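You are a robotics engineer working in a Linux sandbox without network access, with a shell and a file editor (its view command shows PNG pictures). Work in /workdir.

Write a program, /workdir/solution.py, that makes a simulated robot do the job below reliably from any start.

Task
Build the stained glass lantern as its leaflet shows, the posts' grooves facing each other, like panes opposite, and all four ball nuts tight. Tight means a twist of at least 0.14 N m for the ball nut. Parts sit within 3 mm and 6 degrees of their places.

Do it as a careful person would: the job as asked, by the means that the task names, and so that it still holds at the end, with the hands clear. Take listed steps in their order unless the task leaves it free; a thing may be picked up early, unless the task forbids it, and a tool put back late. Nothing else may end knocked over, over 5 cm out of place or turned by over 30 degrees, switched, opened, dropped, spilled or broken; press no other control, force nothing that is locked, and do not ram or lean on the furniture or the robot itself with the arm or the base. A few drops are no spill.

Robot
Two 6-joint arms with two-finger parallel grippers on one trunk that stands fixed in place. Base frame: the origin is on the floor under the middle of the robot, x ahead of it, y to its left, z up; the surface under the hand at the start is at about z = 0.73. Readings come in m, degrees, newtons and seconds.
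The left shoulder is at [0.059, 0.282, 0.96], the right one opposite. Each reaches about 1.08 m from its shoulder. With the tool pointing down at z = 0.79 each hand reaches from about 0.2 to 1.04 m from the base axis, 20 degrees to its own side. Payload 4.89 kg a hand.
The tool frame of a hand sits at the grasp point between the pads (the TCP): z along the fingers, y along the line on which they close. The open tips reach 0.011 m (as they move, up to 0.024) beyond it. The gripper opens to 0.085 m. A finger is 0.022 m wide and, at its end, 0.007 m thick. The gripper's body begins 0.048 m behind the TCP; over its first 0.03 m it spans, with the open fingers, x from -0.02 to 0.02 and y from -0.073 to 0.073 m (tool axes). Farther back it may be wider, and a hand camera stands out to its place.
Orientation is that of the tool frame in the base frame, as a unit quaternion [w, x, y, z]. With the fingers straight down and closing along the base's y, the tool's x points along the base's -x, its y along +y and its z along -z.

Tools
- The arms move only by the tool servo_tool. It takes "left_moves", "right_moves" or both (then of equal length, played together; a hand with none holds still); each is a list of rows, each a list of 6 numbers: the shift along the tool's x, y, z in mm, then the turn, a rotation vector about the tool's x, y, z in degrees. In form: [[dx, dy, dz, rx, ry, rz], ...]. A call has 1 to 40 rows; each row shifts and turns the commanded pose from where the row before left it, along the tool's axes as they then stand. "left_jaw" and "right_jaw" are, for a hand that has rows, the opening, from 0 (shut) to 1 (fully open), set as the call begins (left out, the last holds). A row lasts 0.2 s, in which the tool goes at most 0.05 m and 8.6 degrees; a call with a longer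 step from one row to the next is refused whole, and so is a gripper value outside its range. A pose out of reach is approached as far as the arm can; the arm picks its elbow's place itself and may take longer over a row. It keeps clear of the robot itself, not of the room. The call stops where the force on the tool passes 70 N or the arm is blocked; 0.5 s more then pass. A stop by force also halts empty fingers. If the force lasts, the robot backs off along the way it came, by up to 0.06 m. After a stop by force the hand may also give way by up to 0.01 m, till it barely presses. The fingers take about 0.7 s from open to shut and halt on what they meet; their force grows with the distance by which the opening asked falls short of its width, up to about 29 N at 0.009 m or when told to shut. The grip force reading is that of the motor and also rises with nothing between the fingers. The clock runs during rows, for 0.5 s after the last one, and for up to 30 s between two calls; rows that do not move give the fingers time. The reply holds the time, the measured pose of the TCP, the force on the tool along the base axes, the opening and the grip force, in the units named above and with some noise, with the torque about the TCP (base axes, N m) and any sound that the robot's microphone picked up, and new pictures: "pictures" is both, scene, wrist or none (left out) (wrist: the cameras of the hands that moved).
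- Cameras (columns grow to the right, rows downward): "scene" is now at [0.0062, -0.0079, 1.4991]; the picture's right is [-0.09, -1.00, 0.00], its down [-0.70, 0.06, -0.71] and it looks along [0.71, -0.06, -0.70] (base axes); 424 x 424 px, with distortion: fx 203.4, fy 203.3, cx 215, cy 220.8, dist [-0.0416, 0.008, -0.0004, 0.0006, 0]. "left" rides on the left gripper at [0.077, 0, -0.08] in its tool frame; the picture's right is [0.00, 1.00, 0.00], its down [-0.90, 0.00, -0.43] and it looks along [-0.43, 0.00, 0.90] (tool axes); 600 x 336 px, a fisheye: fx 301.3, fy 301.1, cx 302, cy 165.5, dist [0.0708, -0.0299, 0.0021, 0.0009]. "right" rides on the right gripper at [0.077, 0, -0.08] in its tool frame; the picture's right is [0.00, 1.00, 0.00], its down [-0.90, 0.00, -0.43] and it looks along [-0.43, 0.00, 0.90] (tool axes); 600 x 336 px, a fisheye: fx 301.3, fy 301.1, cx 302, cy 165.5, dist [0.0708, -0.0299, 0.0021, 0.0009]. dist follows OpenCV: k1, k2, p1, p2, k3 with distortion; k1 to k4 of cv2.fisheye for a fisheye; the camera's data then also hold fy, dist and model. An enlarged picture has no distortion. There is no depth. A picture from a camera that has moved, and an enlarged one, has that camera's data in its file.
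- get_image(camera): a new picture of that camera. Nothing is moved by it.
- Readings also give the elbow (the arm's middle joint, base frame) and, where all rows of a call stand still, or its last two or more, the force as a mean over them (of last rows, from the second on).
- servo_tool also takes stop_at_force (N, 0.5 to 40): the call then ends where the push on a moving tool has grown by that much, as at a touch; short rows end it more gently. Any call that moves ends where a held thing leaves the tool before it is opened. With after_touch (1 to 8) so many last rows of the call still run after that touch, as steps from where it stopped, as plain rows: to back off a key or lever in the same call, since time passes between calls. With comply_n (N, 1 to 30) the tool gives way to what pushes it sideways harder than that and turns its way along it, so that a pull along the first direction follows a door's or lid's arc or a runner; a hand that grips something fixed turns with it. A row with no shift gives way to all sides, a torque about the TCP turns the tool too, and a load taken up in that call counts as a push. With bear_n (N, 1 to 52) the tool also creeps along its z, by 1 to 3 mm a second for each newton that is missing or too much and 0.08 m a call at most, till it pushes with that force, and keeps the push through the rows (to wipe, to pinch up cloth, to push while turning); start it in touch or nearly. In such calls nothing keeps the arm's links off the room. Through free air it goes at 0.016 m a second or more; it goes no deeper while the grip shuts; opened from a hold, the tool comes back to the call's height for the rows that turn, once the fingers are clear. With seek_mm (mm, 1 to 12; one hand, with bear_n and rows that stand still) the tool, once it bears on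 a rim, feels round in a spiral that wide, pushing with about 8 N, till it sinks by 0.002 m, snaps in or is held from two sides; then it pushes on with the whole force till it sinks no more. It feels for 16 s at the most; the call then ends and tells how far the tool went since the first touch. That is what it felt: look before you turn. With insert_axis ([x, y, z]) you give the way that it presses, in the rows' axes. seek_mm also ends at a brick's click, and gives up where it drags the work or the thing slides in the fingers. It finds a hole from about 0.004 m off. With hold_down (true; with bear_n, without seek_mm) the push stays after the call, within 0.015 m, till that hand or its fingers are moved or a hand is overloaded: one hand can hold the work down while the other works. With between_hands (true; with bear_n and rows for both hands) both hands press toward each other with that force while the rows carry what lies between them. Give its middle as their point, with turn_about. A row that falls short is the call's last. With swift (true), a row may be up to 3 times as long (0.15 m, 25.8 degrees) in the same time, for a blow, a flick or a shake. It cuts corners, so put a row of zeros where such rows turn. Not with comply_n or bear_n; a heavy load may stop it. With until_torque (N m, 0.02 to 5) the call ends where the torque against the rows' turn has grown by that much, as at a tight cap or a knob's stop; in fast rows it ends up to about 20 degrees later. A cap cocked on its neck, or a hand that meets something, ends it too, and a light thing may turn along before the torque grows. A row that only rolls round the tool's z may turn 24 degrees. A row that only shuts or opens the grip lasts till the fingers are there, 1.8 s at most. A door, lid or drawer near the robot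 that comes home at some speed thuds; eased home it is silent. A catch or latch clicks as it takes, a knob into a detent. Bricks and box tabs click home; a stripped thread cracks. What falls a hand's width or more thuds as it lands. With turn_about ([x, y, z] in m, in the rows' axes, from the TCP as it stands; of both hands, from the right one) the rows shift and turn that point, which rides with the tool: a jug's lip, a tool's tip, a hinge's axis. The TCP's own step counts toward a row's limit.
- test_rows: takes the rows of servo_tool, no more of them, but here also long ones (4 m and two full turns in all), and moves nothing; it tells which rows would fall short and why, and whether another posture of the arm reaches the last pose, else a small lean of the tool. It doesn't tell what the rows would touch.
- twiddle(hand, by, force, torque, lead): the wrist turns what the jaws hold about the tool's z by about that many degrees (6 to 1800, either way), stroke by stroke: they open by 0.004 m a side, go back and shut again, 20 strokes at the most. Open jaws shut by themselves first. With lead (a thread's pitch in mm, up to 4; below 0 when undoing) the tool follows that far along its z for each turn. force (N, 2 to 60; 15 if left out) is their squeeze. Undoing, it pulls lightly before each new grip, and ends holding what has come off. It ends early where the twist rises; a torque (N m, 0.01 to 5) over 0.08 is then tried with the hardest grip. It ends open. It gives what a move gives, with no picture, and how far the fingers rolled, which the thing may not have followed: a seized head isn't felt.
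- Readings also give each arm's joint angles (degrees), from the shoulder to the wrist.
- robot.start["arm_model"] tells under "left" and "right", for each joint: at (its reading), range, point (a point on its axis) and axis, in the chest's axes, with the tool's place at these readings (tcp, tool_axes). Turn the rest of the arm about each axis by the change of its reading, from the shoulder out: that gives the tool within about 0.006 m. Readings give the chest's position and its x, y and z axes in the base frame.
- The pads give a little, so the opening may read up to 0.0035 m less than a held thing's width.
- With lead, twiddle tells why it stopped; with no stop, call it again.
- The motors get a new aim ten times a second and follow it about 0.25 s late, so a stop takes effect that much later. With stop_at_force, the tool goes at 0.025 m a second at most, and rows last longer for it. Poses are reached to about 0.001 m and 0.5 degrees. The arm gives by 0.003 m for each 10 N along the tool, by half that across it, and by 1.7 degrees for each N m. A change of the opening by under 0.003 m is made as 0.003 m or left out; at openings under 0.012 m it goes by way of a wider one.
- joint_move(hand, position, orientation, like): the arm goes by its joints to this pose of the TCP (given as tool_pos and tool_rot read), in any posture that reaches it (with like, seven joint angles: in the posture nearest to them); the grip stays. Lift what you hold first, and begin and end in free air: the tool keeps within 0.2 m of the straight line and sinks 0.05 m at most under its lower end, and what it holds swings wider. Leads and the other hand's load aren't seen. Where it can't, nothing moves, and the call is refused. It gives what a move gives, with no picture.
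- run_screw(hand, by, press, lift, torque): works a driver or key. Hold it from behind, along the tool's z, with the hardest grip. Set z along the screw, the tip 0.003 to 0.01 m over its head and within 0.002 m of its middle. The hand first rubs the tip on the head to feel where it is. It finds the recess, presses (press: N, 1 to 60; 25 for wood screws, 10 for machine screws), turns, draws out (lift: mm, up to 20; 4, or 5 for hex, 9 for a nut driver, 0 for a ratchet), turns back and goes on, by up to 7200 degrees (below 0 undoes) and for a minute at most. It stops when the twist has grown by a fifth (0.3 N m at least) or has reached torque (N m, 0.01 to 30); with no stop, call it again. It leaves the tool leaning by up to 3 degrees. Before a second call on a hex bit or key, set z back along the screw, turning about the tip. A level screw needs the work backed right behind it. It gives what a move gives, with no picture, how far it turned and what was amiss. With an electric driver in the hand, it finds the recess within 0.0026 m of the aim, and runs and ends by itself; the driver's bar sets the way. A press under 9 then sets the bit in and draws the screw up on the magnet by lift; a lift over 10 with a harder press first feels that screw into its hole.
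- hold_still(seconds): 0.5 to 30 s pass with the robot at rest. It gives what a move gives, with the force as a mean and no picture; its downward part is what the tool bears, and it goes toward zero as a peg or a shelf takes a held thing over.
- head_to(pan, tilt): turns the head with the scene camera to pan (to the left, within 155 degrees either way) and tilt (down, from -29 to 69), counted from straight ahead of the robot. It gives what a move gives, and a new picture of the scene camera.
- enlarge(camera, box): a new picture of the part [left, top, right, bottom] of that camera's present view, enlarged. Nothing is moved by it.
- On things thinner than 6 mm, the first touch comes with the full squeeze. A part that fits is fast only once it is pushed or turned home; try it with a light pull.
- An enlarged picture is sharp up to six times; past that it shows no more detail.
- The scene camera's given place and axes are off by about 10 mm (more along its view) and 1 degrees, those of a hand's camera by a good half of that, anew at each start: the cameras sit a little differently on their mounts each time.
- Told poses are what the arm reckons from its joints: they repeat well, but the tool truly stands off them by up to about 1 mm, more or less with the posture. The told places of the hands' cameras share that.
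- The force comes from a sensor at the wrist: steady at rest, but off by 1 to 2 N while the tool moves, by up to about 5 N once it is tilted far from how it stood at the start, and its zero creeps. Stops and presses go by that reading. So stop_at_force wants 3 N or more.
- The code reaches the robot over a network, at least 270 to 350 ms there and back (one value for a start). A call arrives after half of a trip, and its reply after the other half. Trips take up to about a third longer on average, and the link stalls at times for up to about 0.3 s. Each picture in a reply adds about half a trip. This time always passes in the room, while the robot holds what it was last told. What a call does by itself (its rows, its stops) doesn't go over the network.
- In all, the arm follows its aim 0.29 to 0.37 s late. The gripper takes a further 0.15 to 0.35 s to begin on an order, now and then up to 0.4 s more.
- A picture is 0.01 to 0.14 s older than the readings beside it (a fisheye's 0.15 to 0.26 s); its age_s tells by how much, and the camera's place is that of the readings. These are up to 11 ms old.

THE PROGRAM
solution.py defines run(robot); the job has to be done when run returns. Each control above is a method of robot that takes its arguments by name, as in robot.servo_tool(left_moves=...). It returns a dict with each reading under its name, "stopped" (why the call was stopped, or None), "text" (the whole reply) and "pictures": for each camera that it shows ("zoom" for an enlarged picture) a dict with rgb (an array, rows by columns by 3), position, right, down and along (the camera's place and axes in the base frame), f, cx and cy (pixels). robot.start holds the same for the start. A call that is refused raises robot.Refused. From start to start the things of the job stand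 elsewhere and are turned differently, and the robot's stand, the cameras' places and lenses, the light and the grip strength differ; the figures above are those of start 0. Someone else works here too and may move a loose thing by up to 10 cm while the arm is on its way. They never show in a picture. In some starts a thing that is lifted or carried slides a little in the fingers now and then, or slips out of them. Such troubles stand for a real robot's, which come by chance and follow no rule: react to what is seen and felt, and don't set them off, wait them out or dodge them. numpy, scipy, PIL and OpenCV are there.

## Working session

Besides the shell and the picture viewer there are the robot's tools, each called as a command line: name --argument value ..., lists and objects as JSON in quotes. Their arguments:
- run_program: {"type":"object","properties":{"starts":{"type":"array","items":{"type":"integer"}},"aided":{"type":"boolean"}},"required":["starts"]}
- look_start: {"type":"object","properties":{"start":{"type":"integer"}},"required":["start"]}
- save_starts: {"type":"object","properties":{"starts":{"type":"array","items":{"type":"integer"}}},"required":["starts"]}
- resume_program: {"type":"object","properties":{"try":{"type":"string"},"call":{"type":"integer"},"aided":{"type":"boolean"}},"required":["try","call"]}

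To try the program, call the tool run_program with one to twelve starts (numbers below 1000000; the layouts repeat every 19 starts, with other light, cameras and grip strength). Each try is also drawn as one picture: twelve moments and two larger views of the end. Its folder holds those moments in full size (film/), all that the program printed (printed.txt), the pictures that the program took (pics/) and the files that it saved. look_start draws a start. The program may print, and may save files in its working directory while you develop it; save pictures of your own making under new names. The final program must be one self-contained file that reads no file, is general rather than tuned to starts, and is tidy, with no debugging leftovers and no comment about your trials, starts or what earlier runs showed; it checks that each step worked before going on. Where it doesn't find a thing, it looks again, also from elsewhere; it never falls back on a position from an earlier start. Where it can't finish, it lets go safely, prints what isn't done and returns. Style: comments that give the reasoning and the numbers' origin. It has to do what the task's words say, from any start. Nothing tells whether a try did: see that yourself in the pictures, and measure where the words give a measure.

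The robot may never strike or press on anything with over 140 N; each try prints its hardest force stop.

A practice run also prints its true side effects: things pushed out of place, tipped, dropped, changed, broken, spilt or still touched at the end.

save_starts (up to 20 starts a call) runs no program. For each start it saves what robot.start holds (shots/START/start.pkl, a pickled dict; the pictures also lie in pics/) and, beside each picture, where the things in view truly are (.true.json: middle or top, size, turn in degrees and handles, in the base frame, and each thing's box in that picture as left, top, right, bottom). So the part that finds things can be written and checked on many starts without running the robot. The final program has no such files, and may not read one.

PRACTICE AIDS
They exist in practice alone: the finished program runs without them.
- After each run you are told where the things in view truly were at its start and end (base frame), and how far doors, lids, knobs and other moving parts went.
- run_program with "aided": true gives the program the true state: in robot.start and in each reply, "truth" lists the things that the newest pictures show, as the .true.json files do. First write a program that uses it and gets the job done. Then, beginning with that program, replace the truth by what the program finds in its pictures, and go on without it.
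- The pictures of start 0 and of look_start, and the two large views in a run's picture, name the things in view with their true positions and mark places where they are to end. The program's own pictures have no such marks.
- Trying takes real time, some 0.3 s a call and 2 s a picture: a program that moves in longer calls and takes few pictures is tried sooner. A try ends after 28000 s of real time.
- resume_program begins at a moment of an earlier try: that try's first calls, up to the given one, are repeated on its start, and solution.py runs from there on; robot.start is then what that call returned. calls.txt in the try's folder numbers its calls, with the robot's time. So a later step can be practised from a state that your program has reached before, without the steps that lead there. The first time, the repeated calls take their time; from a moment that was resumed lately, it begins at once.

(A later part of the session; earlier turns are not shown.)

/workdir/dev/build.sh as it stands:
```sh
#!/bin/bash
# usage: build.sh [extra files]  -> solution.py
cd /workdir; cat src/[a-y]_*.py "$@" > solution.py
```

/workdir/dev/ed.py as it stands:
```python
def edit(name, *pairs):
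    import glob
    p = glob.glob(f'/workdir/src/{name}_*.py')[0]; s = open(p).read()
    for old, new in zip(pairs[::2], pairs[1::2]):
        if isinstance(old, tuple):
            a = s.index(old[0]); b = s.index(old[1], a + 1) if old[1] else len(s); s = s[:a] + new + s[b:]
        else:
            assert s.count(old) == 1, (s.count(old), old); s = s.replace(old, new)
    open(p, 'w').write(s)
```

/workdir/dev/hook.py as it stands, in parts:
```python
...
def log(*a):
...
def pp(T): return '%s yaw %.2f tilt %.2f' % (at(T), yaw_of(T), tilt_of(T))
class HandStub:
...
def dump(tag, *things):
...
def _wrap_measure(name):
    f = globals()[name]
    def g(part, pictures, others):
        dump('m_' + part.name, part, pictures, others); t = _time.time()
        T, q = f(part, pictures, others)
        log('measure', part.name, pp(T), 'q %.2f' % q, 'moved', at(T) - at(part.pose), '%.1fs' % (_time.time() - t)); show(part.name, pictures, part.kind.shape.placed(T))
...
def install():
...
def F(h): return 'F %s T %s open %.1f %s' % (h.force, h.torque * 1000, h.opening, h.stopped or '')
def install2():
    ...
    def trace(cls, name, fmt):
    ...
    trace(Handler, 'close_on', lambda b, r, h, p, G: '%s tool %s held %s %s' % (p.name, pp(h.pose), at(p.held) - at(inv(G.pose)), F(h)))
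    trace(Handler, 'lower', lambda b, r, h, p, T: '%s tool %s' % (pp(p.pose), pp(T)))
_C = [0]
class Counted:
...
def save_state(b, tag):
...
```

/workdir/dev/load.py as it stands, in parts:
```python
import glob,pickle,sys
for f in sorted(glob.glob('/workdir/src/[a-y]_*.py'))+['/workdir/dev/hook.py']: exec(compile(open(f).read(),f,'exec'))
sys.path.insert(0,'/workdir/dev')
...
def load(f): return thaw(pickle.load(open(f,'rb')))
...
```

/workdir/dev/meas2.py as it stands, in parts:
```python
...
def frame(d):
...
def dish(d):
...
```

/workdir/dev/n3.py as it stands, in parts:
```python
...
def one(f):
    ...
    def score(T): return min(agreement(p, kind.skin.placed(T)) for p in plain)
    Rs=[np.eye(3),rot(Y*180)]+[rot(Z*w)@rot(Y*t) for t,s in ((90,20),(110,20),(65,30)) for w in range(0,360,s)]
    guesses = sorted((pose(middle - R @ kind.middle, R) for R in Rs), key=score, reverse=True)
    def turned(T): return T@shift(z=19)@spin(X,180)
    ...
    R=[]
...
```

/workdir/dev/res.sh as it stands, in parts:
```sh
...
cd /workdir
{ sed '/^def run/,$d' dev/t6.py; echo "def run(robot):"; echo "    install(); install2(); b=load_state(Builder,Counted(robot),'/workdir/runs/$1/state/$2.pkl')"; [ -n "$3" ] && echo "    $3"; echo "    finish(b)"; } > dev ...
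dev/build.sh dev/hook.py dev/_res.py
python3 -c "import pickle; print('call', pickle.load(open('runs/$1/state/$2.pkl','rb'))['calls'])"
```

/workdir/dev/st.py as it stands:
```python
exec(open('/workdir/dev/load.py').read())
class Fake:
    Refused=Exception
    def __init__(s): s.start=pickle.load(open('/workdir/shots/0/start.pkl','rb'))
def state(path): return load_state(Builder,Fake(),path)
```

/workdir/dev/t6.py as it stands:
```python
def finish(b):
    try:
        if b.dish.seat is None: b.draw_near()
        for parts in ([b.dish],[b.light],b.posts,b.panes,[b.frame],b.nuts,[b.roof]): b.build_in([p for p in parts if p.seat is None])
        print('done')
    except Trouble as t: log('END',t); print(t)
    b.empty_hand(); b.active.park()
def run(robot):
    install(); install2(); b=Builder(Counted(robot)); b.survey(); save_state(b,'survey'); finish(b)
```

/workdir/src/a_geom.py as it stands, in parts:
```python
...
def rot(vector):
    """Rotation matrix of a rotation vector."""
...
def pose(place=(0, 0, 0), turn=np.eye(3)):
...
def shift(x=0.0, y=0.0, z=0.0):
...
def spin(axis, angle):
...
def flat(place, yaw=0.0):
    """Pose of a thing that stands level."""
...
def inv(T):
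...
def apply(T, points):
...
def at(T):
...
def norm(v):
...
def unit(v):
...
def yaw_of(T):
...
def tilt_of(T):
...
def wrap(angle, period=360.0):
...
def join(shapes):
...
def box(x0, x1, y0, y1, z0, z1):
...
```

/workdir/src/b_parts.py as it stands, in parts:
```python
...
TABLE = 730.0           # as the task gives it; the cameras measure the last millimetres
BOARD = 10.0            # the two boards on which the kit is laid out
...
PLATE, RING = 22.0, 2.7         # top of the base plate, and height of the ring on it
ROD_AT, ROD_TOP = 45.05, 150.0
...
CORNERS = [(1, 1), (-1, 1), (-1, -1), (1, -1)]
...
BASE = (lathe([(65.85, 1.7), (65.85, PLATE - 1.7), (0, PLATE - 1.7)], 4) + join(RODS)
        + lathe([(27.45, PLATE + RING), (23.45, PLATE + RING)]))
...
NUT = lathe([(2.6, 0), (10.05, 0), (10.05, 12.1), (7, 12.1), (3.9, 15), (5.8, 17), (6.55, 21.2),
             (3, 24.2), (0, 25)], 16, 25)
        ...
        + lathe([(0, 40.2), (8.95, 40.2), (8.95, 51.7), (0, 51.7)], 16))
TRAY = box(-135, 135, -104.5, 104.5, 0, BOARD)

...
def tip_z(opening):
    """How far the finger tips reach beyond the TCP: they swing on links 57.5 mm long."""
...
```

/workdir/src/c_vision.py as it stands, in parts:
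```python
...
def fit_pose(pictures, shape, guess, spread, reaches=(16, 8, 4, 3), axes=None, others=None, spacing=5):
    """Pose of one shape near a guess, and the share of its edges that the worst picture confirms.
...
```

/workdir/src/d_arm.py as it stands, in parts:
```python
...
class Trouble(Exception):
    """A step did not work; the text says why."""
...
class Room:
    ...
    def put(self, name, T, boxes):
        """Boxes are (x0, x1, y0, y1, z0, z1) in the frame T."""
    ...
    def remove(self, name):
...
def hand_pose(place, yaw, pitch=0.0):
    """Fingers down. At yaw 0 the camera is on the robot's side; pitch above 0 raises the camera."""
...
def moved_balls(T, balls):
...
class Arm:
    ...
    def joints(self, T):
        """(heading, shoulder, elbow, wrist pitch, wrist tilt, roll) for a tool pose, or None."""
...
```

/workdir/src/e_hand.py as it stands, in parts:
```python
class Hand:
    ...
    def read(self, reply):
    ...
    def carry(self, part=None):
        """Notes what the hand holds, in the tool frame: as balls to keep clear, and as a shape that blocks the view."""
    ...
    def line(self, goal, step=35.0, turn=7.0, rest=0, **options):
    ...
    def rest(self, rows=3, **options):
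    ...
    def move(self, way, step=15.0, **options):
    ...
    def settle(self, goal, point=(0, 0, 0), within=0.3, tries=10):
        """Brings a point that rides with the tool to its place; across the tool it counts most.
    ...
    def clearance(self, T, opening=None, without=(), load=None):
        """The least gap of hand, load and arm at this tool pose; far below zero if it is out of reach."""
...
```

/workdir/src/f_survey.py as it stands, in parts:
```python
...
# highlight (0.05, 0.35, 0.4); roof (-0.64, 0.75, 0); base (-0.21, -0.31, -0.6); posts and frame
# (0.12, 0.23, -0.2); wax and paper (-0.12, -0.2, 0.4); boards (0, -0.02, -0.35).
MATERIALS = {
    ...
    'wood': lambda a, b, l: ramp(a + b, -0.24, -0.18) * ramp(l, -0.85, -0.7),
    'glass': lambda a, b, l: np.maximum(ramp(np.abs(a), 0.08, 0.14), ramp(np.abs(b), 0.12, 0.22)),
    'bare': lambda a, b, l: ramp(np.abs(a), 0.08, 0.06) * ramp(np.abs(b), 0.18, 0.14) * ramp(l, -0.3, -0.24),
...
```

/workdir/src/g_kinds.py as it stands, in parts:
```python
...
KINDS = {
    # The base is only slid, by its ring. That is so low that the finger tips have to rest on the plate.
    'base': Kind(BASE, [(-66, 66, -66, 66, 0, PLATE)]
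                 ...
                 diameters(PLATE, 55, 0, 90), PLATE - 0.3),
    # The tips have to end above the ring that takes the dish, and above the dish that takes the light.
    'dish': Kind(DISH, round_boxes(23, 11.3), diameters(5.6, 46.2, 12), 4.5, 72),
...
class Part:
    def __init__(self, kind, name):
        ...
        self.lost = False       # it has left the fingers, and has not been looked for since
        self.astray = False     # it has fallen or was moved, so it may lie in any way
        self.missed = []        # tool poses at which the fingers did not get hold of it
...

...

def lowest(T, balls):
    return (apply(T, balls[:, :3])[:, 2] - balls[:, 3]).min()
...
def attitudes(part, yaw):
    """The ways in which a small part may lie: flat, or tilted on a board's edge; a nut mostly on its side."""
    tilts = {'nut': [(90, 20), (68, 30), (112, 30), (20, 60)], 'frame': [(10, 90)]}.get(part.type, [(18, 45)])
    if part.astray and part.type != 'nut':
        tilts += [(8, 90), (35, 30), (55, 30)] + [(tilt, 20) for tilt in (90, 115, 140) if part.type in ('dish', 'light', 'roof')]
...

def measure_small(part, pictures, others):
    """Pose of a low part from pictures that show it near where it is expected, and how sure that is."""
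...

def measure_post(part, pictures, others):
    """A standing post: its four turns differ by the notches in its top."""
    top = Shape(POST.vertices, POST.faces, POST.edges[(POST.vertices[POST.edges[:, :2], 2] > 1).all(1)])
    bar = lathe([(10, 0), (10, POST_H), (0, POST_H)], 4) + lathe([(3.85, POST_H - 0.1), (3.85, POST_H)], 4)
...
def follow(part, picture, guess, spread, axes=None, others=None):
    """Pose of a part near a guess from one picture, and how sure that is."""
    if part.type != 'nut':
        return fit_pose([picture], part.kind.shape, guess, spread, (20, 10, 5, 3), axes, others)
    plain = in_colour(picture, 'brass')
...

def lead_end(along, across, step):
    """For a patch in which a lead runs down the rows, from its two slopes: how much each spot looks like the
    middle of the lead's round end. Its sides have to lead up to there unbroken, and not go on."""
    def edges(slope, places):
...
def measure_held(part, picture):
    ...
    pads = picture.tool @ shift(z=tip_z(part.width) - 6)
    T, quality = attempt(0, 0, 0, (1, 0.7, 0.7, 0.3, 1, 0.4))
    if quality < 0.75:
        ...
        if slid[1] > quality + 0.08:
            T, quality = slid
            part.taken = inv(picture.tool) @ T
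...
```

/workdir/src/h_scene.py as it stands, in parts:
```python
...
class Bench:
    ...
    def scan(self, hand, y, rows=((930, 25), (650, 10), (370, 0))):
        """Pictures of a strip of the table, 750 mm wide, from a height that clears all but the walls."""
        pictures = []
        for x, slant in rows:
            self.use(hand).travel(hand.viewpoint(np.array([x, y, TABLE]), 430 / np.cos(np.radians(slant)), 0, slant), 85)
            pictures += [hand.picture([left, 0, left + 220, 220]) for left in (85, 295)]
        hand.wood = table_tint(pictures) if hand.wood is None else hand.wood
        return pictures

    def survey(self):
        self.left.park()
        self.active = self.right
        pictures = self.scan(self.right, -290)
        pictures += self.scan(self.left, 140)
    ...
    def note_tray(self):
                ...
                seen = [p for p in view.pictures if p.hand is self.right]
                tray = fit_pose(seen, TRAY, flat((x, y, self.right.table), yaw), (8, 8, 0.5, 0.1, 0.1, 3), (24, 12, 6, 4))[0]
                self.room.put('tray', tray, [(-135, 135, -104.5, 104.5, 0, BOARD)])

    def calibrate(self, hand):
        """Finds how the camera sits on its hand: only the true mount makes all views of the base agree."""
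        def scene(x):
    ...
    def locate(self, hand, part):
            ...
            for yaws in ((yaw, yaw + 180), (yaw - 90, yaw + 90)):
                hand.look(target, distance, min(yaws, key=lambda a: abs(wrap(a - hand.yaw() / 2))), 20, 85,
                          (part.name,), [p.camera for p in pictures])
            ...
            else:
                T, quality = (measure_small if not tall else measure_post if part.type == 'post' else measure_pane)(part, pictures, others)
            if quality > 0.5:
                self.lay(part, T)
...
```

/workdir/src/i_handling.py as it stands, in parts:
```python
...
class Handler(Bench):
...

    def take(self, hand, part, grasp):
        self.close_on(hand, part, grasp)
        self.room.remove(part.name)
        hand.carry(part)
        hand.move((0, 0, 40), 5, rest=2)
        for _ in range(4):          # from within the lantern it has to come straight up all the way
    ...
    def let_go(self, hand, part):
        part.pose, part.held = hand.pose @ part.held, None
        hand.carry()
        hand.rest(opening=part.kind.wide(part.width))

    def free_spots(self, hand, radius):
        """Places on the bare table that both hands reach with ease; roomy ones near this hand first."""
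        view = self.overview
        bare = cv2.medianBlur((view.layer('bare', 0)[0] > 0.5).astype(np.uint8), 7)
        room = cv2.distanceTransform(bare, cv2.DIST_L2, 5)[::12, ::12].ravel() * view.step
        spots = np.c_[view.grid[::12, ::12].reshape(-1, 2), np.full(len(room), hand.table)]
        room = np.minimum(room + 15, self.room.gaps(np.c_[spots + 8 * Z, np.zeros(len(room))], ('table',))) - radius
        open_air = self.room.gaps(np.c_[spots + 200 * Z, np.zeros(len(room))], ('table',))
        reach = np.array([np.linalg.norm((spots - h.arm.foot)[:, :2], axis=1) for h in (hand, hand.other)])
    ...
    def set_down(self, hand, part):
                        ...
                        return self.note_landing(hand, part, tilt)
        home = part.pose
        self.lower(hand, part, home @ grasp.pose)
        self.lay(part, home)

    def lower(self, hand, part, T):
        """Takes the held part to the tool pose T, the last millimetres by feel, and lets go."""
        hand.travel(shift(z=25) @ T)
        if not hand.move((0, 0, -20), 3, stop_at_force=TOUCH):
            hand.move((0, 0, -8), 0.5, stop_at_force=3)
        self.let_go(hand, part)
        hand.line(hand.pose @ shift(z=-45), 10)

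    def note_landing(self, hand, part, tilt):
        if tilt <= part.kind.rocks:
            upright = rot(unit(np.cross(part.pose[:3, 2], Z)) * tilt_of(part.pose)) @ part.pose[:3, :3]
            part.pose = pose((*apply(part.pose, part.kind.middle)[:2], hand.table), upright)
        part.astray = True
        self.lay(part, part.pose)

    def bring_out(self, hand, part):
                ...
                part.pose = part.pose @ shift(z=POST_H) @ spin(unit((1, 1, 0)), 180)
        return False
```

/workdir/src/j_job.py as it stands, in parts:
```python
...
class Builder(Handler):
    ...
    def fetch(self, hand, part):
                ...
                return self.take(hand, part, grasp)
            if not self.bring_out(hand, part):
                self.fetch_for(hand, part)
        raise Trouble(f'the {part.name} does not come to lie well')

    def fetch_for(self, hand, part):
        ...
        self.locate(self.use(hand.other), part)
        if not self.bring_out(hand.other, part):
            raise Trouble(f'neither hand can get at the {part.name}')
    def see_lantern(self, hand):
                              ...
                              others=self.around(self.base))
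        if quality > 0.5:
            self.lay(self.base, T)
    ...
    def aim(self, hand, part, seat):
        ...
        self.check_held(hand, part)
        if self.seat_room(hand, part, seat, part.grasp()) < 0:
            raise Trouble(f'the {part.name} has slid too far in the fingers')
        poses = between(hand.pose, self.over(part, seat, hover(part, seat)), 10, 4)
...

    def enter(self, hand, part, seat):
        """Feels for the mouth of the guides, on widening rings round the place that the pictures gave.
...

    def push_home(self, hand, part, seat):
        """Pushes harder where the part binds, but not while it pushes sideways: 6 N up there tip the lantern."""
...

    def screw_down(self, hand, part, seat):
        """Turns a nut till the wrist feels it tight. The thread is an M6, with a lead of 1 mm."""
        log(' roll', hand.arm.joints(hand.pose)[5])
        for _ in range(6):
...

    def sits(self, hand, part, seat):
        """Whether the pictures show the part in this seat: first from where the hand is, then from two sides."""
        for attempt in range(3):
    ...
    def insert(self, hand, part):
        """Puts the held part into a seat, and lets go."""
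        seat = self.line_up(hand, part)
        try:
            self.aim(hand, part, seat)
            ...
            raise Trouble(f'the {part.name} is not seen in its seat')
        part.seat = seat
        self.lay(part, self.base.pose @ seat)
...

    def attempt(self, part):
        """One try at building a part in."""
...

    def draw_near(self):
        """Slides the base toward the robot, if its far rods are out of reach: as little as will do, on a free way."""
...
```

```bash
cd /workdir && cat > /tmp/e1.py <<'E'
import sys; sys.path.insert(0,'dev')
from ed import edit
edit('b', "TRAY = box(-135, 135, -104.5, 104.5, 0, BOARD)",
"""TRAY = (-135, 135, -104.5, 104.5, 0, BOARD)
TRAY_BARS = [(-4, 128, y - 4.5, y + 4.5, BOARD, 22) for y in (11, 65)]        # the frame rests on these""")
edit('f', "'glass': lambda a, b, l: np.maximum(ramp(np.abs(a), 0.08, 0.14), ramp(np.abs(b), 0.12, 0.22)),",
"'glass': lambda a, b, l: np.max([ramp(np.abs(a), 0.08, 0.14), ramp(np.abs(b), 0.12, 0.22), ramp(l, 0.14, 0.26)], axis=0),",
"wax and paper (-0.12, -0.2, 0.4); boards (0, -0.02, -0.35).", "wax and paper (-0.12, -0.2, 0.4); ivory glass (-0.08, -0.1, 0.34); boards (0, -0.02, -0.35).")
edit('h', ("                tray = fit_pose(seen, TRAY,", "\n    def calibrate"),
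"""                tray = fit_pose(seen, box(*TRAY), flat((x, y, self.right.table), yaw), (8, 8, 0.5, 0.1, 0.1, 3), (24, 12, 6, 4))[0]
                tray = max((tray, tray @ spin(Z, 180)), key=lambda T: (inv(T) @ self.frame.pose)[0, 3])
                self.room.put('tray', tray, [TRAY] + TRAY_BARS)
""",
("        for x, slant in rows:", "        hand.wood ="),
"""        for x, slant in rows:
            views = [hand.viewpoint(np.array([x, y, TABLE]), 430 / np.cos(np.radians(slant + more)), yaw, slant + more)
                     for yaw, more in ((0, 0), (0, -12), (-90, 0), (90, 0), (180, 15))]
            view = next((T for T in views if self.use(hand).route(T, 85)), None)
            if view is not None:
                hand.travel(view, 85)
                pictures += [hand.picture([left, 0, left + 220, 220]) for left in (85, 295)]
        if not pictures:
            raise Trouble(f'the {hand.side} hand has no place to look from')
""",
"min(yaws, key=lambda a: abs(wrap(a - hand.yaw() / 2))), 20, 85,", "min(yaws, key=lambda a: abs(wrap(a - hand.yaw() / 2))), slant, 85,",
"            pictures = []\n            for yaws in", "            pictures, slant = [], 30 if part.type == 'nut' else 20       # from above, a nut's two ends look alike\n            for yaws in",
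("            else:\n                T, quality = (measure_small", "            if quality > 0.5:"),
"""            elif tall:
                T, quality = (measure_post if part.type == 'post' else measure_pane)(part, pictures, others)
            else:
                T, quality = measure_small(part, pictures, others, self.room)
""")
edit('g',
("    # The base is only slid", "    # The tips have to end above"),
"""    # The base is only slid, by the square part of a rod.
    'base': Kind(BASE, [(-66, 66, -66, 66, 0, PLATE)]
                 + [(x * ROD_AT - 3.5, x * ROD_AT + 3.5, y * ROD_AT - 3.5, y * ROD_AT + 3.5, 0, ROD_TOP) for x, y in CORNERS],
                 [(np.array([x * ROD_AT, y * ROD_AT, 115]), axis, 6.9, 12) for x, y in CORNERS for axis in (X, Y)], 103),
""",
("    tilts = {'nut'", "    if part.astray and"),
"""    tilts = {'nut': [(90, 20), (110, 20), (68, 30), (20, 60), (180, 360)], 'frame': [(10, 90)]}.get(part.type, [(18, 45)])
""",
"def measure_small(part, pictures, others):", "def measure_small(part, pictures, others, room):",
("    guesses = sorted((pose(middle", "\n\ndef measure_post"),
"""
    def afloat(T):
        \"\"\"What to take off for a pose in which the part would hang in the air or sink into something.\"\"\"
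        gap = room.gaps(np.c_[apply(T, kind.shape.vertices), np.zeros(len(kind.shape.vertices))], (part.name,)).min()
        return 0.012 * np.clip(abs(gap) - 2.5, 0, 10)
    guesses = [pose(middle - R @ kind.middle, R) for R in attitudes(part, found[0][3])]
    level, guesses = guesses[0], sorted(guesses, key=score, reverse=True)[:6]
    if part.type == 'nut':          # its outline is much the same end for end
        guesses += [T @ shift(z=19) @ spin(X, 180) for T in guesses[:2]]
    fits = [fit_pose(plain, kind.skin, T, (3, 3, 4, 10, 10, 10), (24, 12, 6), shift(*middle), others, 8)[0] for T in guesses]
    if part.type == 'nut':          # polished brass has many edges of its own, so its colour counts as much
        fits = [fit_pose(pictures, NUT, T, (1, 1, 1, 3, 3, 3), (6, 4, 3), shift(*middle), others, 4) for T in fits]
        fits = [(T, (quality + score(T)) / 2) for T, quality in fits]
    else:
        fits = [fit_pose(pictures, kind.shape, T, (2, 2, 3, 6, 6, 4), (16, 8, 4, 3), shift(*middle), others)
                for T in sorted(fits, key=score)[-3:] + [level]]
    T, quality = max(fits, key=lambda r: r[1] - afloat(r[0]))
    return upright(T, kind) if part.type == 'nut' and tilt_of(T) < 8 else T, quality
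""",
"def lowest(T, balls):",
"""def upright(T, kind):
    \"\"\"The pose with its tilt taken out, about the part's middle.\"\"\"
    R = rot(unit(np.cross(T[:3, 2], Z)) * tilt_of(T)) @ T[:3, :3]
    return pose(apply(T, kind.middle) - R @ kind.middle, R)


def lowest(T, balls):""",
("    if part.type != 'nut':\n        return fit_pose([picture]", "\n\ndef lead_end"),
"""    picture = copy(picture)
    picture.plain = part.type == 'nut'
    return fit_pose([picture], part.kind.shape, guess, spread, (20, 10, 5, 3), axes, others)
""",
("    T, quality = attempt(0, 0, 0, (1, 0.7", "            T, quality = slid"),
"""    # A picture cannot tell a shift along its line of sight, so it is taken to be in the less well known direction.
    T, quality = attempt(0, 0, 0, (0.25, 0.5, 1.5, 0.3, 0.5, 0.4) if part.type == 'nut' else (1, 0.7, 0.7, 0.3, 1, 0.4))
    if quality < 0.75:
        slid = max((attempt(x, z, turn, (3, 0.7, 3, 0.5, 5, 0.7)) for x in (-4, 0, 4) for z in (0, 5) for turn in (-8, 0, 8)),
                   key=lambda r: r[1])
        if slid[1] > max(quality + 0.1, 0.5):
""",
"        self.astray = False ", "        self.astray = False ")
edit('i',
"""        self.close_on(hand, part, grasp)
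        self.room.remove(part.name)""",
"""        self.close_on(hand, part, grasp)
        if part.type == 'nut' and tilt_of(hand.pose @ part.held) < 2 and tilt_of(hand.pose) > 178:
            self.centre(hand, part)
        self.room.remove(part.name)""",
"    def take(self, hand, part, grasp):",
"""    def centre(self, hand, part):
        \"\"\"Takes a standing nut again a quarter turn on. Each pinch pushes it onto the fingers' midline,
        so after two its place between them is known better than from any picture.\"\"\"
        first, wide = hand.pose, part.kind.wide(part.width)
        for turn in (90, -90):
            if all(hand.clearance(first @ shift(z=-2) @ spin(Z, turn * k), wide, (part.name,)) > 0.5 for k in np.linspace(0, 1, 7)):
                hand.rest(opening=wide)
                hand.line(first @ spin(Z, turn), turn=8.5, rest=2)
                hand.rest(opening=0)
                drift = at(inv(hand.pose) @ first)
                part.held = part.taken = pose((drift[0], 0, drift[2] + part.held[2, 3]), part.held)
                return

    def take(self, hand, part, grasp):""",
("            upright = rot(unit(np.cross(part.pose", "        part.astray = True\n        self.lay(part, part.pose)"),
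"""            part.pose = pose((*apply(part.pose, part.kind.middle)[:2], hand.table), upright(part.pose, part.kind))
""",
("        return False", None),
"""        return False

    def shove(self, hand, part):
        \"\"\"Pushes a low part that the fingers cannot get round toward the open with their shut tips; says whether it could.\"\"\"
        middle, body = apply(part.pose, part.kind.middle), apply(part.pose, part.kind.shape.vertices)
        balls = moved_balls(part.pose, part.kind.balls * [1, 1, 1, 0.7])
        options = []
        for angle in range(0, 360, 15):
            way = rot(Z * angle) @ X
            gaps = [self.room.gaps(moved_balls(shift(*way * far + 2 * Z), balls), ('table', part.name)).min() for far in range(0, 46, 9)]
            if min(gaps) < min(gaps[0], 3) - 1:
                continue
            for tips in (body[:, 2].min() + 2, middle[2] + 2, body[:, 2].max() - 4):
                for yaw in range(0, 360, 90):
                    behind = ((middle - body) @ way).max() + (9 if yaw % 180 else 13) + 3
                    start = hand_pose((*(middle - behind * way)[:2], tips + tip_z(0)), angle + yaw)
                    if all(hand.clearance(shift(*way * far + up * Z) @ start, 0, (part.name,)) > 1.5
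                           for far, up in ((0, 0), (0, 30), (15, 0), (30, 0), (48, 0), (48, 30))):
                        options.append((hand.effort(start) / 10 + abs(tips - middle[2]) - min(gaps[-1], 40), len(options), start, way))
        for _, _, start, way in sorted(options)[:8]:
            if hand.route(shift(z=30) @ start):
                hand.travel(shift(z=30) @ start, 0, 4)
                if not hand.line(start, 3, stop_at_force=TOUCH):
                    hand.move(48 * way, 4, rest=1, stop_at_force=2 * TOUCH)
                hand.move(30 * Z - 3 * way)
                self.lay(part, shift(*way * max((at(hand.pose) - at(start)) @ way, 0)) @ part.pose)
                part.astray = True
                return True
        return False
""")
edit('j',
("            if not self.bring_out(hand, part):\n                self.fetch_for", "        raise Trouble(f'the {part.name} does not come to lie well')"),
"""            if not self.bring_out(hand, part) and not self.shove(hand, part):
                self.fetch_for(hand, part)
""",
"        if not self.bring_out(hand.other, part):", "        if not self.bring_out(hand.other, part) and not self.shove(hand.other, part):",
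"""        if self.seat_room(hand, part, seat, part.grasp()) < 0:
""", """        if self.seat_room(hand, part, seat, part.grasp()) < 0 or part.type == 'nut' and abs(part.held[0, 3]) > 2:
""",
("    def enter(self, hand, part, seat):", "    def push_home"),
"""    def on_rod(self, hand):
        \"\"\"Whether the held nut has the rod in its mouth: then it is held from both sides, while on the rod's end it glides.
        It has some 0.4 mm of play, and the arm gives 0.15 mm a newton.\"\"\"
        middle, forces = hand.pose, []
        for side in (1, -1):
            hand.line(middle @ shift(x=1.2 * side), 1.2, rest=3)
            forces.append(hand.force @ middle[:3, 0])
        firm = forces[1] - forces[0] > 3
        log(' on_rod', np.array(forces))
        hand.line(middle @ shift(x=0.15 * np.mean(forces) * firm), 1.2, rest=1)
        return firm

    def enter(self, hand, part, seat):
        \"\"\"Feels for the mouth of the guides, on widening rings round the place that the pictures gave.
        The arm stops a third of a second late, so it is slow wherever the part may meet an edge.\"\"\"
        _, entry, feel = FITTINGS[part.type]
        end, rim = release_height(part, part.width), entry - 1
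        for n in range(19):
            aside = shift(*rot(Z * 137.5 * n) @ X * feel * ((n > 0) + (n > 6)))
            hand.settle(aside @ self.over(part, seat, max(rim, entry) + 2.5), at(part.held), 0.25)
            free = self.sink(hand, part, seat, 1 if part.type == 'nut' else max(entry - 6, end or -3), 0.5)
            height = self.height(hand, part, seat)
            if part.type == 'nut':          # its thread begins 3 to 4 mm in
                if height < entry - 1 and self.on_rod(hand):
                    return
            elif free or height < rim - np.clip(entry / 3 - 0.2, 0.7, 3) - (n > 0):
                return
            rim = max(rim, height)
            hand.move((0, 0, max(rim, entry) + 2 - height), 2, rest=1)
            if n % 3 == 2 or free:          # the bumps may have turned it in the fingers
                self.withdraw(hand, part, seat)
                self.aim(hand, part, seat)
        raise Trouble(f'the {part.name} does not go in')

""",
("        log(' roll', hand", "\n    def sits"),
"""        part.pose, part.held = hand.pose @ part.held, None
        hand.carry()
        for _ in range(5):
            hand.read(self.robot.twiddle(hand=hand.side, by=1080, force=15, torque=TIGHT, lead=1.0))
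            log(' twiddle', '%.1f %d' % (hand.pose[2, 3], hand.arm.joints(hand.pose)[5]), [l for l in hand.text.split('\\n') if not l.startswith(('left_', 'right_', 'chest', 'head', 'time'))])
            if 'torque asked for' in (hand.stopped or ''):
                return True
            if hand.opening < 5:
                break
        return False
""",
"    def screw_down(self, hand, part, seat):\n        \"\"\"Turns a nut till the wrist feels it tight.", "    def screw_down(self, hand, part):\n        \"\"\"Turns a nut till the wrist feels it tight, and says whether it does.",
("        seat = self.line_up(hand, part)\n        try:", "        part.seat = seat"),
"""        seat, home = self.line_up(hand, part), True
        try:
            self.aim(hand, part, seat)
            self.enter(hand, part, seat)
            if FITTINGS[part.type].entry > 10:
                self.push_home(hand, part, seat)
        except Lost:                # it may well have fallen into its seat
            if part.type == 'nut':
                raise
        except Trouble:
            self.withdraw(hand, part, seat)
            raise
        if part.type == 'nut':
            home = self.screw_down(hand, part)
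            hand.rest(opening=part.kind.wide(part.width))
        else:
            self.let_go(hand, part)
        hand.move((0, 0, 45), 8, rest=2)
        if not home or not self.sits(hand, part, seat):
            self.lay(part, self.base.pose @ seat)
            raise Trouble(f'the {part.name} is not in its seat')
""",
"""            self.let_go(hand, part)
            hand.move((0, 0, 45))
            part.astray = part.lost = True
""",
"""            home = part.pose
            self.let_go(hand, part)
            hand.move((0, 0, 45))
            part.astray = part.lost = True
            if norm((at(part.pose) - at(home))[:2]) < 20:       # it may have dropped straight back
                self.lay(part, home)
                part.lost = False
""",
("    def draw_near(self):", None),
"""    def clear_site(self, parts):
        \"\"\"Sets those of these parts in the open that lie within a hand's width of the base.\"\"\"
        for part in parts:
            if part.pose is not None and np.abs(apply(inv(self.base.pose), at(part.pose))[:2]).max() < 66 + 110:
                try:
                    self.locate(self.use(self.right), part)
                    self.bring_out(self.right, part)
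                except Trouble as trouble:
                    print(f'{part.name}: {trouble}')
                    self.empty_hand()

    def slide_base(self):
        \"\"\"Slides the base toward the robot: as little as will do, on a free way.\"\"\"
        base = self.base
        hand = self.use(min((self.left, self.right), key=lambda h: norm(at(base.pose) - h.arm.foot)))
        self.locate(hand, base)

        def gap(way):
            return self.room.gaps(moved_balls(shift(*way) @ base.pose, base.kind.balls), ('table', base.name)).min()
        ways = [rot(Z * angle) @ X * -far for far in range(10, 150, 5) for angle in sorted(range(-70, 71, 10), key=abs)]
        way = next((w for w in ways if self.in_reach(shift(*w - 8 * unit(w)) @ base.pose)
                    and all(gap(w * k) > min(gap(w * 0) - 1, 15) for k in (0.25, 0.5, 0.75, 1))), None)
        if way is None:
            return self.clear_site([p for p in (self.dish, self.light, self.roof, *self.nuts) if p.pose[0, 3] < base.pose[0, 3]])
        # Drawn by the rod that leads, it does not swing round.
        grasp = self.choose_grasp(hand, base, [g._replace(cost=-(base.pose[:3, :3] @ at(g.pose)) @ unit(way) / 5)
                                               for g in base.kind.grasps])
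        if grasp is None:
            raise Trouble('the hand cannot get at a rod')
        self.close_on(hand, base, grasp)
        hand.move(way, 3, rest=2, stop_at_force=20)
        log(' slid', way, F(hand))
        self.let_go(hand, base)
        self.lay(base, base.pose)
        hand.move((0, 0, 60), 8)
        self.locate(hand, base)

    def make_ready(self):
        \"\"\"Brings the base within reach, and the nuts away from it: once the lantern stands, it hides them and bars the hand.\"\"\"
        self.clear_site(self.nuts)
        for _ in range(5):
            if self.in_reach(self.base.pose):
                return
            try:
                self.slide_base()
            except Trouble as trouble:
                print(f'base: {trouble}')
        if not self.in_reach(self.base.pose):
            raise Trouble('the base cannot be brought within reach')
""")
E
python /tmp/e1.py && sed -i 's/def g(part, pictures, others):\n        dump/XX/' dev/hook.py && python - <<'E'
s=open('/workdir/dev/hook.py').read()
s=s.replace("    def g(part, pictures, others):\n        dump('m_' + part.name, part, pictures, others); t = _time.time()\n        T, q = f(part, pictures, others)","    def g(part, pictures, others, *room):\n        dump('m_' + part.name, part, pictures, others, *[r.things for r in room]); t = _time.time()\n        T, q = f(part, pictures, others, *room)")
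s=s.replace("    trace(Handler, 'lower',","    trace(Handler, 'shove', lambda b, r, h, p: '%s %s %s' % (r, pp(p.pose), F(h)))\n    trace(Handler, 'lower',")
open('/workdir/dev/hook.py','w').write(s)
s=open('/workdir/dev/t6.py').read().replace('b.draw_near()','b.make_ready()'); open('/workdir/dev/t6.py','w').write(s)
E
cat > dev/n9.py <<'E'
exec(open('/workdir/dev/q1.py').read())
import glob
for f in sorted(glob.glob('runs/01[78]_*/state/survey.pkl')):
    b=state(f); b.note_tray(); T=b.room.things['tray'][0][0]; print(f[5:16],at(inv(T)@b.frame.pose),'%.1f'%wrap(yaw_of(inv(T)@b.frame.pose),90))
b=state('runs/018_start29/state/pane3.pkl')
for f in sorted(glob.glob('runs/018_start29/data/*m_pane4*'))[-12::2]:
    part,pics,o=load(f); T,q=measure_small(part,pics,o,b.room); print(pp(T),q)
E
python dev/n9.py
```

```text
018_start19 [61.57 37.5  19.49] -2.5
018_start22 [60.7  38.62 18.34] 0.0
018_start24 [61.75 38.79 19.81] -0.0
018_start27 [60.2  39.03 19.72] -2.1
018_start29 [60.11 37.98 19.74] -1.2
018_start30 [60.85 36.96 19.83] 0.9
018_start33 [62.51 38.25 19.98] 1.6
018_start35 [61.21 36.16 19.93] 0.0
[452.02 137.19 735.53] yaw 49.88 tilt 115.44 0.3235543668270111
[451.88 139.23 742.79] yaw 49.40 tilt 115.19 0.2607536017894745
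[435.64 140.41 724.81] yaw 51.13 tilt 89.60 0.3761884272098541
[446.38 134.4  767.05] yaw 51.22 tilt 124.54 0.49955999851226807
[436.39 142.99 734.17] yaw 51.31 tilt 90.36 0.25905194878578186
[437.22 144.07 728.68] yaw 50.98 tilt 89.76 0.2488979697227478
```

```bash
cd /workdir && python - <<'E'
import sys; sys.path.insert(0,'dev')
from ed import edit
edit('g',"    level = rot(Z * yaw) @ rot({'post': Y * 90, 'pane': X * 90}.get(part.type, Z * 0))",
"    level = rot(Z * yaw) @ (rot(Y * 90) @ rot(Z * 90) if part.type in ('post', 'pane') else np.eye(3))")
E
cat > dev/n9.py <<'E'
exec(open('/workdir/dev/q1.py').read())
import glob
b=state('runs/018_start29/state/pane3.pkl')
for f in sorted(glob.glob('runs/018_start29/data/*m_pane4*'))[-12::2]:
    part,pics,o=load(f); T,q=measure_small(part,pics,o,b.room); print(pp(T),q)
b=state('runs/018_start19/state/nut3.pkl'); b.note_tray.__func__
st=state('runs/018_start19/state/survey.pkl'); st.note_tray(); b.room.things['tray']=st.room.things['tray']; b.room.lists={}
p=b.nuts[3]
part,pics,o=load(sorted(glob.glob('runs/018_start19/data/*m_nut4*'))[1]); T,q=measure_small(part,pics,o,b.room); b.lay(p,T); print(pp(T),q)
g=b.choose_grasp(b.right,p,leaning_grasps(p)); print(g and (g[1:],pp(p.pose@g.pose)))
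E
python dev/n9.py
```

```text
[444.5   66.32 726.79] yaw 140.76 tilt 86.40 0.7883817553520203
[444.97  65.21 728.61] yaw 141.29 tilt 88.94 0.7280701994895935
[444.57  66.5  731.23] yaw 140.73 tilt 90.85 0.7942583560943604
[444.47  66.36 732.87] yaw 140.93 tilt 90.54 0.7686850428581238
[447.01  65.55 726.01] yaw 141.42 tilt 88.86 0.7866666913032532
[444.73  65.81 727.01] yaw 140.86 tilt 87.95 0.7297297120094299
[ 928.87 -232.29  740.3 ] yaw -34.89 tilt 89.73 0.6719571053981781
None
```

```bash
cd /workdir && python - <<'E'
import sys; sys.path.insert(0,'dev')
from ed import edit
edit('g',"""                for T in sorted(fits, key=score)[-3:] + [level]]
""","""                for T in sorted(fits, key=score)[-3:] + [level]]
        for ground in pictures[0].hand.table + np.array([0, BOARD]):        # most likely it lies flat on table or board
            T = shift(z=ground - apply(level, kind.shape.vertices)[:, 2].min()) @ level
            T, quality = fit_pose(pictures, kind.shape, T, (3, 3, 0.5, 0.3, 0.3, 4), (24, 12, 6, 3), shift(*middle), others)
            fits.append((T, quality + 0.02))
""")
open('src/k_run.py','w').write('''

def run(robot):
    builder = Builder(robot)
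    try:
        builder.survey()
        builder.make_ready()
        # The leaflet's order.
        for parts in ([builder.dish], [builder.light], builder.posts, builder.panes, [builder.frame], builder.nuts, [builder.roof]):
            builder.build_in(parts)
    except (Trouble, robot.Refused) as trouble:
        print(f'Stopped: {trouble}.')
    for step in (builder.empty_hand, builder.leave):
        try:
            step()
        except (Trouble, robot.Refused) as trouble:
            print(f'While leaving: {trouble}.')
    missing = [part.name for part in builder.parts[1:] if part.seat is None]
    print('Not built in: ' + ', '.join(missing) + '.' if missing else 'The lantern is built, and all four nuts are tight.')
''')
edit('j',"    def attempt(self, part):", """    def leave(self):
        \"\"\"Takes the hand away. What it could not set down anywhere, it lets go of just over the table.\"\"\"
        hand = self.active
        for part in [p for p in self.parts if p.held is not None]:
            hand.move((0, 0, hand.table - lowest(hand.pose, hand.load)), 5, stop_at_force=TOUCH)
            self.let_go(hand, part)
            hand.move((0, 0, 60))
        hand.park()

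    def attempt(self, part):""")
open('dev/t7.py','w').write('''
_run = run
def finish(b):
    try:
        if b.dish.seat is None: b.make_ready()
        for parts in ([b.dish],[b.light],b.posts,b.panes,[b.frame],b.nuts,[b.roof]): b.build_in([p for p in parts if p.seat is None])
        print('done')
    except Trouble as t: log('END',t); print(t)
    b.empty_hand(); b.active.park()
def run(robot):
    install(); install2(); S = int(os.getcwd().split('_start')[-1])
    s0 = Bench.survey
    def survey(b): s0(b); save_state(b, 'survey')
    Bench.survey = survey
    b0 = Builder.build_in
    def build_in(b, parts):
        if S in EXPERIMENTS: EXPERIMENTS[S](b, parts)
        b0(b, parts)
    Builder.build_in = build_in
    _run(Counted(robot))
def lay_pane(k):
    def f(b, parts):
        if parts is b.panes:
            for p in b.panes: b.locate(b.use(b.left), p)
            log('EXPERIMENT lay pane', b.bring_out(b.left, b.panes[k]))
    return f
EXPERIMENTS = {39: lay_pane(3), 40: lay_pane(0)}
''')
E
python dev/n9.py; dev/build.sh dev/hook.py dev/t7.py; python -c "import solution"; nproc
```

```text
[444.5   66.32 726.79] yaw 140.76 tilt 86.40 0.7883817553520203
[444.97  65.21 728.61] yaw 141.29 tilt 88.94 0.7280701994895935
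[444.43  66.71 731.27] yaw 141.30 tilt 90.14 0.8706224155426026
[444.13  66.6  732.61] yaw 141.27 tilt 90.16 0.8391022872924805
[447.01  65.55 726.01] yaw 141.42 tilt 88.86 0.7866666913032532
[444.01  66.13 731.31] yaw 141.49 tilt 89.26 0.7043123435974121
[ 928.87 -232.29  740.3 ] yaw -34.89 tilt 89.73 0.6719571053981781
None
2
```

```bash
cd /workdir && python - <<'E'
import sys; sys.path.insert(0,'dev')
from ed import edit
edit('g',("        for ground in pictures[0].hand.table +","\n\ndef measure_post"),
"""    T, quality = max(fits, key=lambda r: r[1] - afloat(r[0]))
    if part.type == 'nut':
        return levelled(T, kind) if tilt_of(T) < 8 else T, quality
    # What lies nearly flat most likely lies quite flat, on the table or on a board.
    if np.abs(T[2, :3]).max() > 0.985:
        level = levelled(T, kind)
        for ground in pictures[0].hand.table + np.array([0, BOARD]):
            guess = shift(z=ground - apply(level, kind.shape.vertices)[:, 2].min()) @ level
            fits.append(fit_pose(pictures, kind.shape, guess, (2, 2, 0.7, 0.3, 0.3, 2), (16, 8, 4, 3), shift(*middle), others))
    return max(fits, key=lambda r: r[1] - afloat(r[0]))
""",
("def upright(T, kind):","    return pose(apply(T, kind.middle)"),
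"""def levelled(T, kind, axis=None):
    \"\"\"The pose turned about the part's middle till one of its axes, the steepest if none is named, is vertical.\"\"\"
    up = max([*T[:3, :3].T, *-T[:3, :3].T], key=lambda a: a[2]) if axis is None else T[:3, :3] @ axis
    R = rot(unit(np.cross(up, Z)) * np.degrees(np.arccos(min(up[2], 1)))) @ T[:3, :3]
""")
edit('i',"upright(part.pose, part.kind)","levelled(part.pose, part.kind, Z)")
E
python dev/n9.py; dev/build.sh dev/hook.py dev/t7.py; python -c "import solution"
```

```text
[444.5   66.32 726.79] yaw 140.76 tilt 86.40 0.7883817553520203
[444.68  65.09 730.08] yaw 141.25 tilt 89.67 0.7316017150878906
[444.33  66.77 731.2 ] yaw 141.26 tilt 90.14 0.8486929535865784
[444.13  66.61 732.62] yaw 141.28 tilt 90.14 0.8536585569381714
[447.01  65.55 726.01] yaw 141.42 tilt 88.86 0.7866666913032532
[444.73  65.81 727.01] yaw 140.86 tilt 87.95 0.7297297120094299
[ 928.87 -232.29  740.3 ] yaw -34.89 tilt 89.73 0.6719571053981781
None
```

```bash
cd /workdir && sed -i 's/return 0.012 \* np.clip(abs(gap) - 2.5, 0, 10)/return 0.02 * np.clip(abs(gap) - 2, 0, 8)/' src/g_kinds.py && dev/build.sh dev/hook.py dev/t7.py && python dev/n9.py | head -6
```

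```text
[444.5   66.32 726.79] yaw 140.76 tilt 86.40 0.7883817553520203
[444.68  65.09 730.08] yaw 141.25 tilt 89.67 0.7316017150878906
[444.33  66.77 731.2 ] yaw 141.26 tilt 90.14 0.8486929535865784
[444.13  66.61 732.62] yaw 141.28 tilt 90.14 0.8536585569381714
[447.01  65.55 726.01] yaw 141.42 tilt 88.86 0.7866666913032532
[444.73  65.81 727.01] yaw 140.86 tilt 87.95 0.7297297120094299
```

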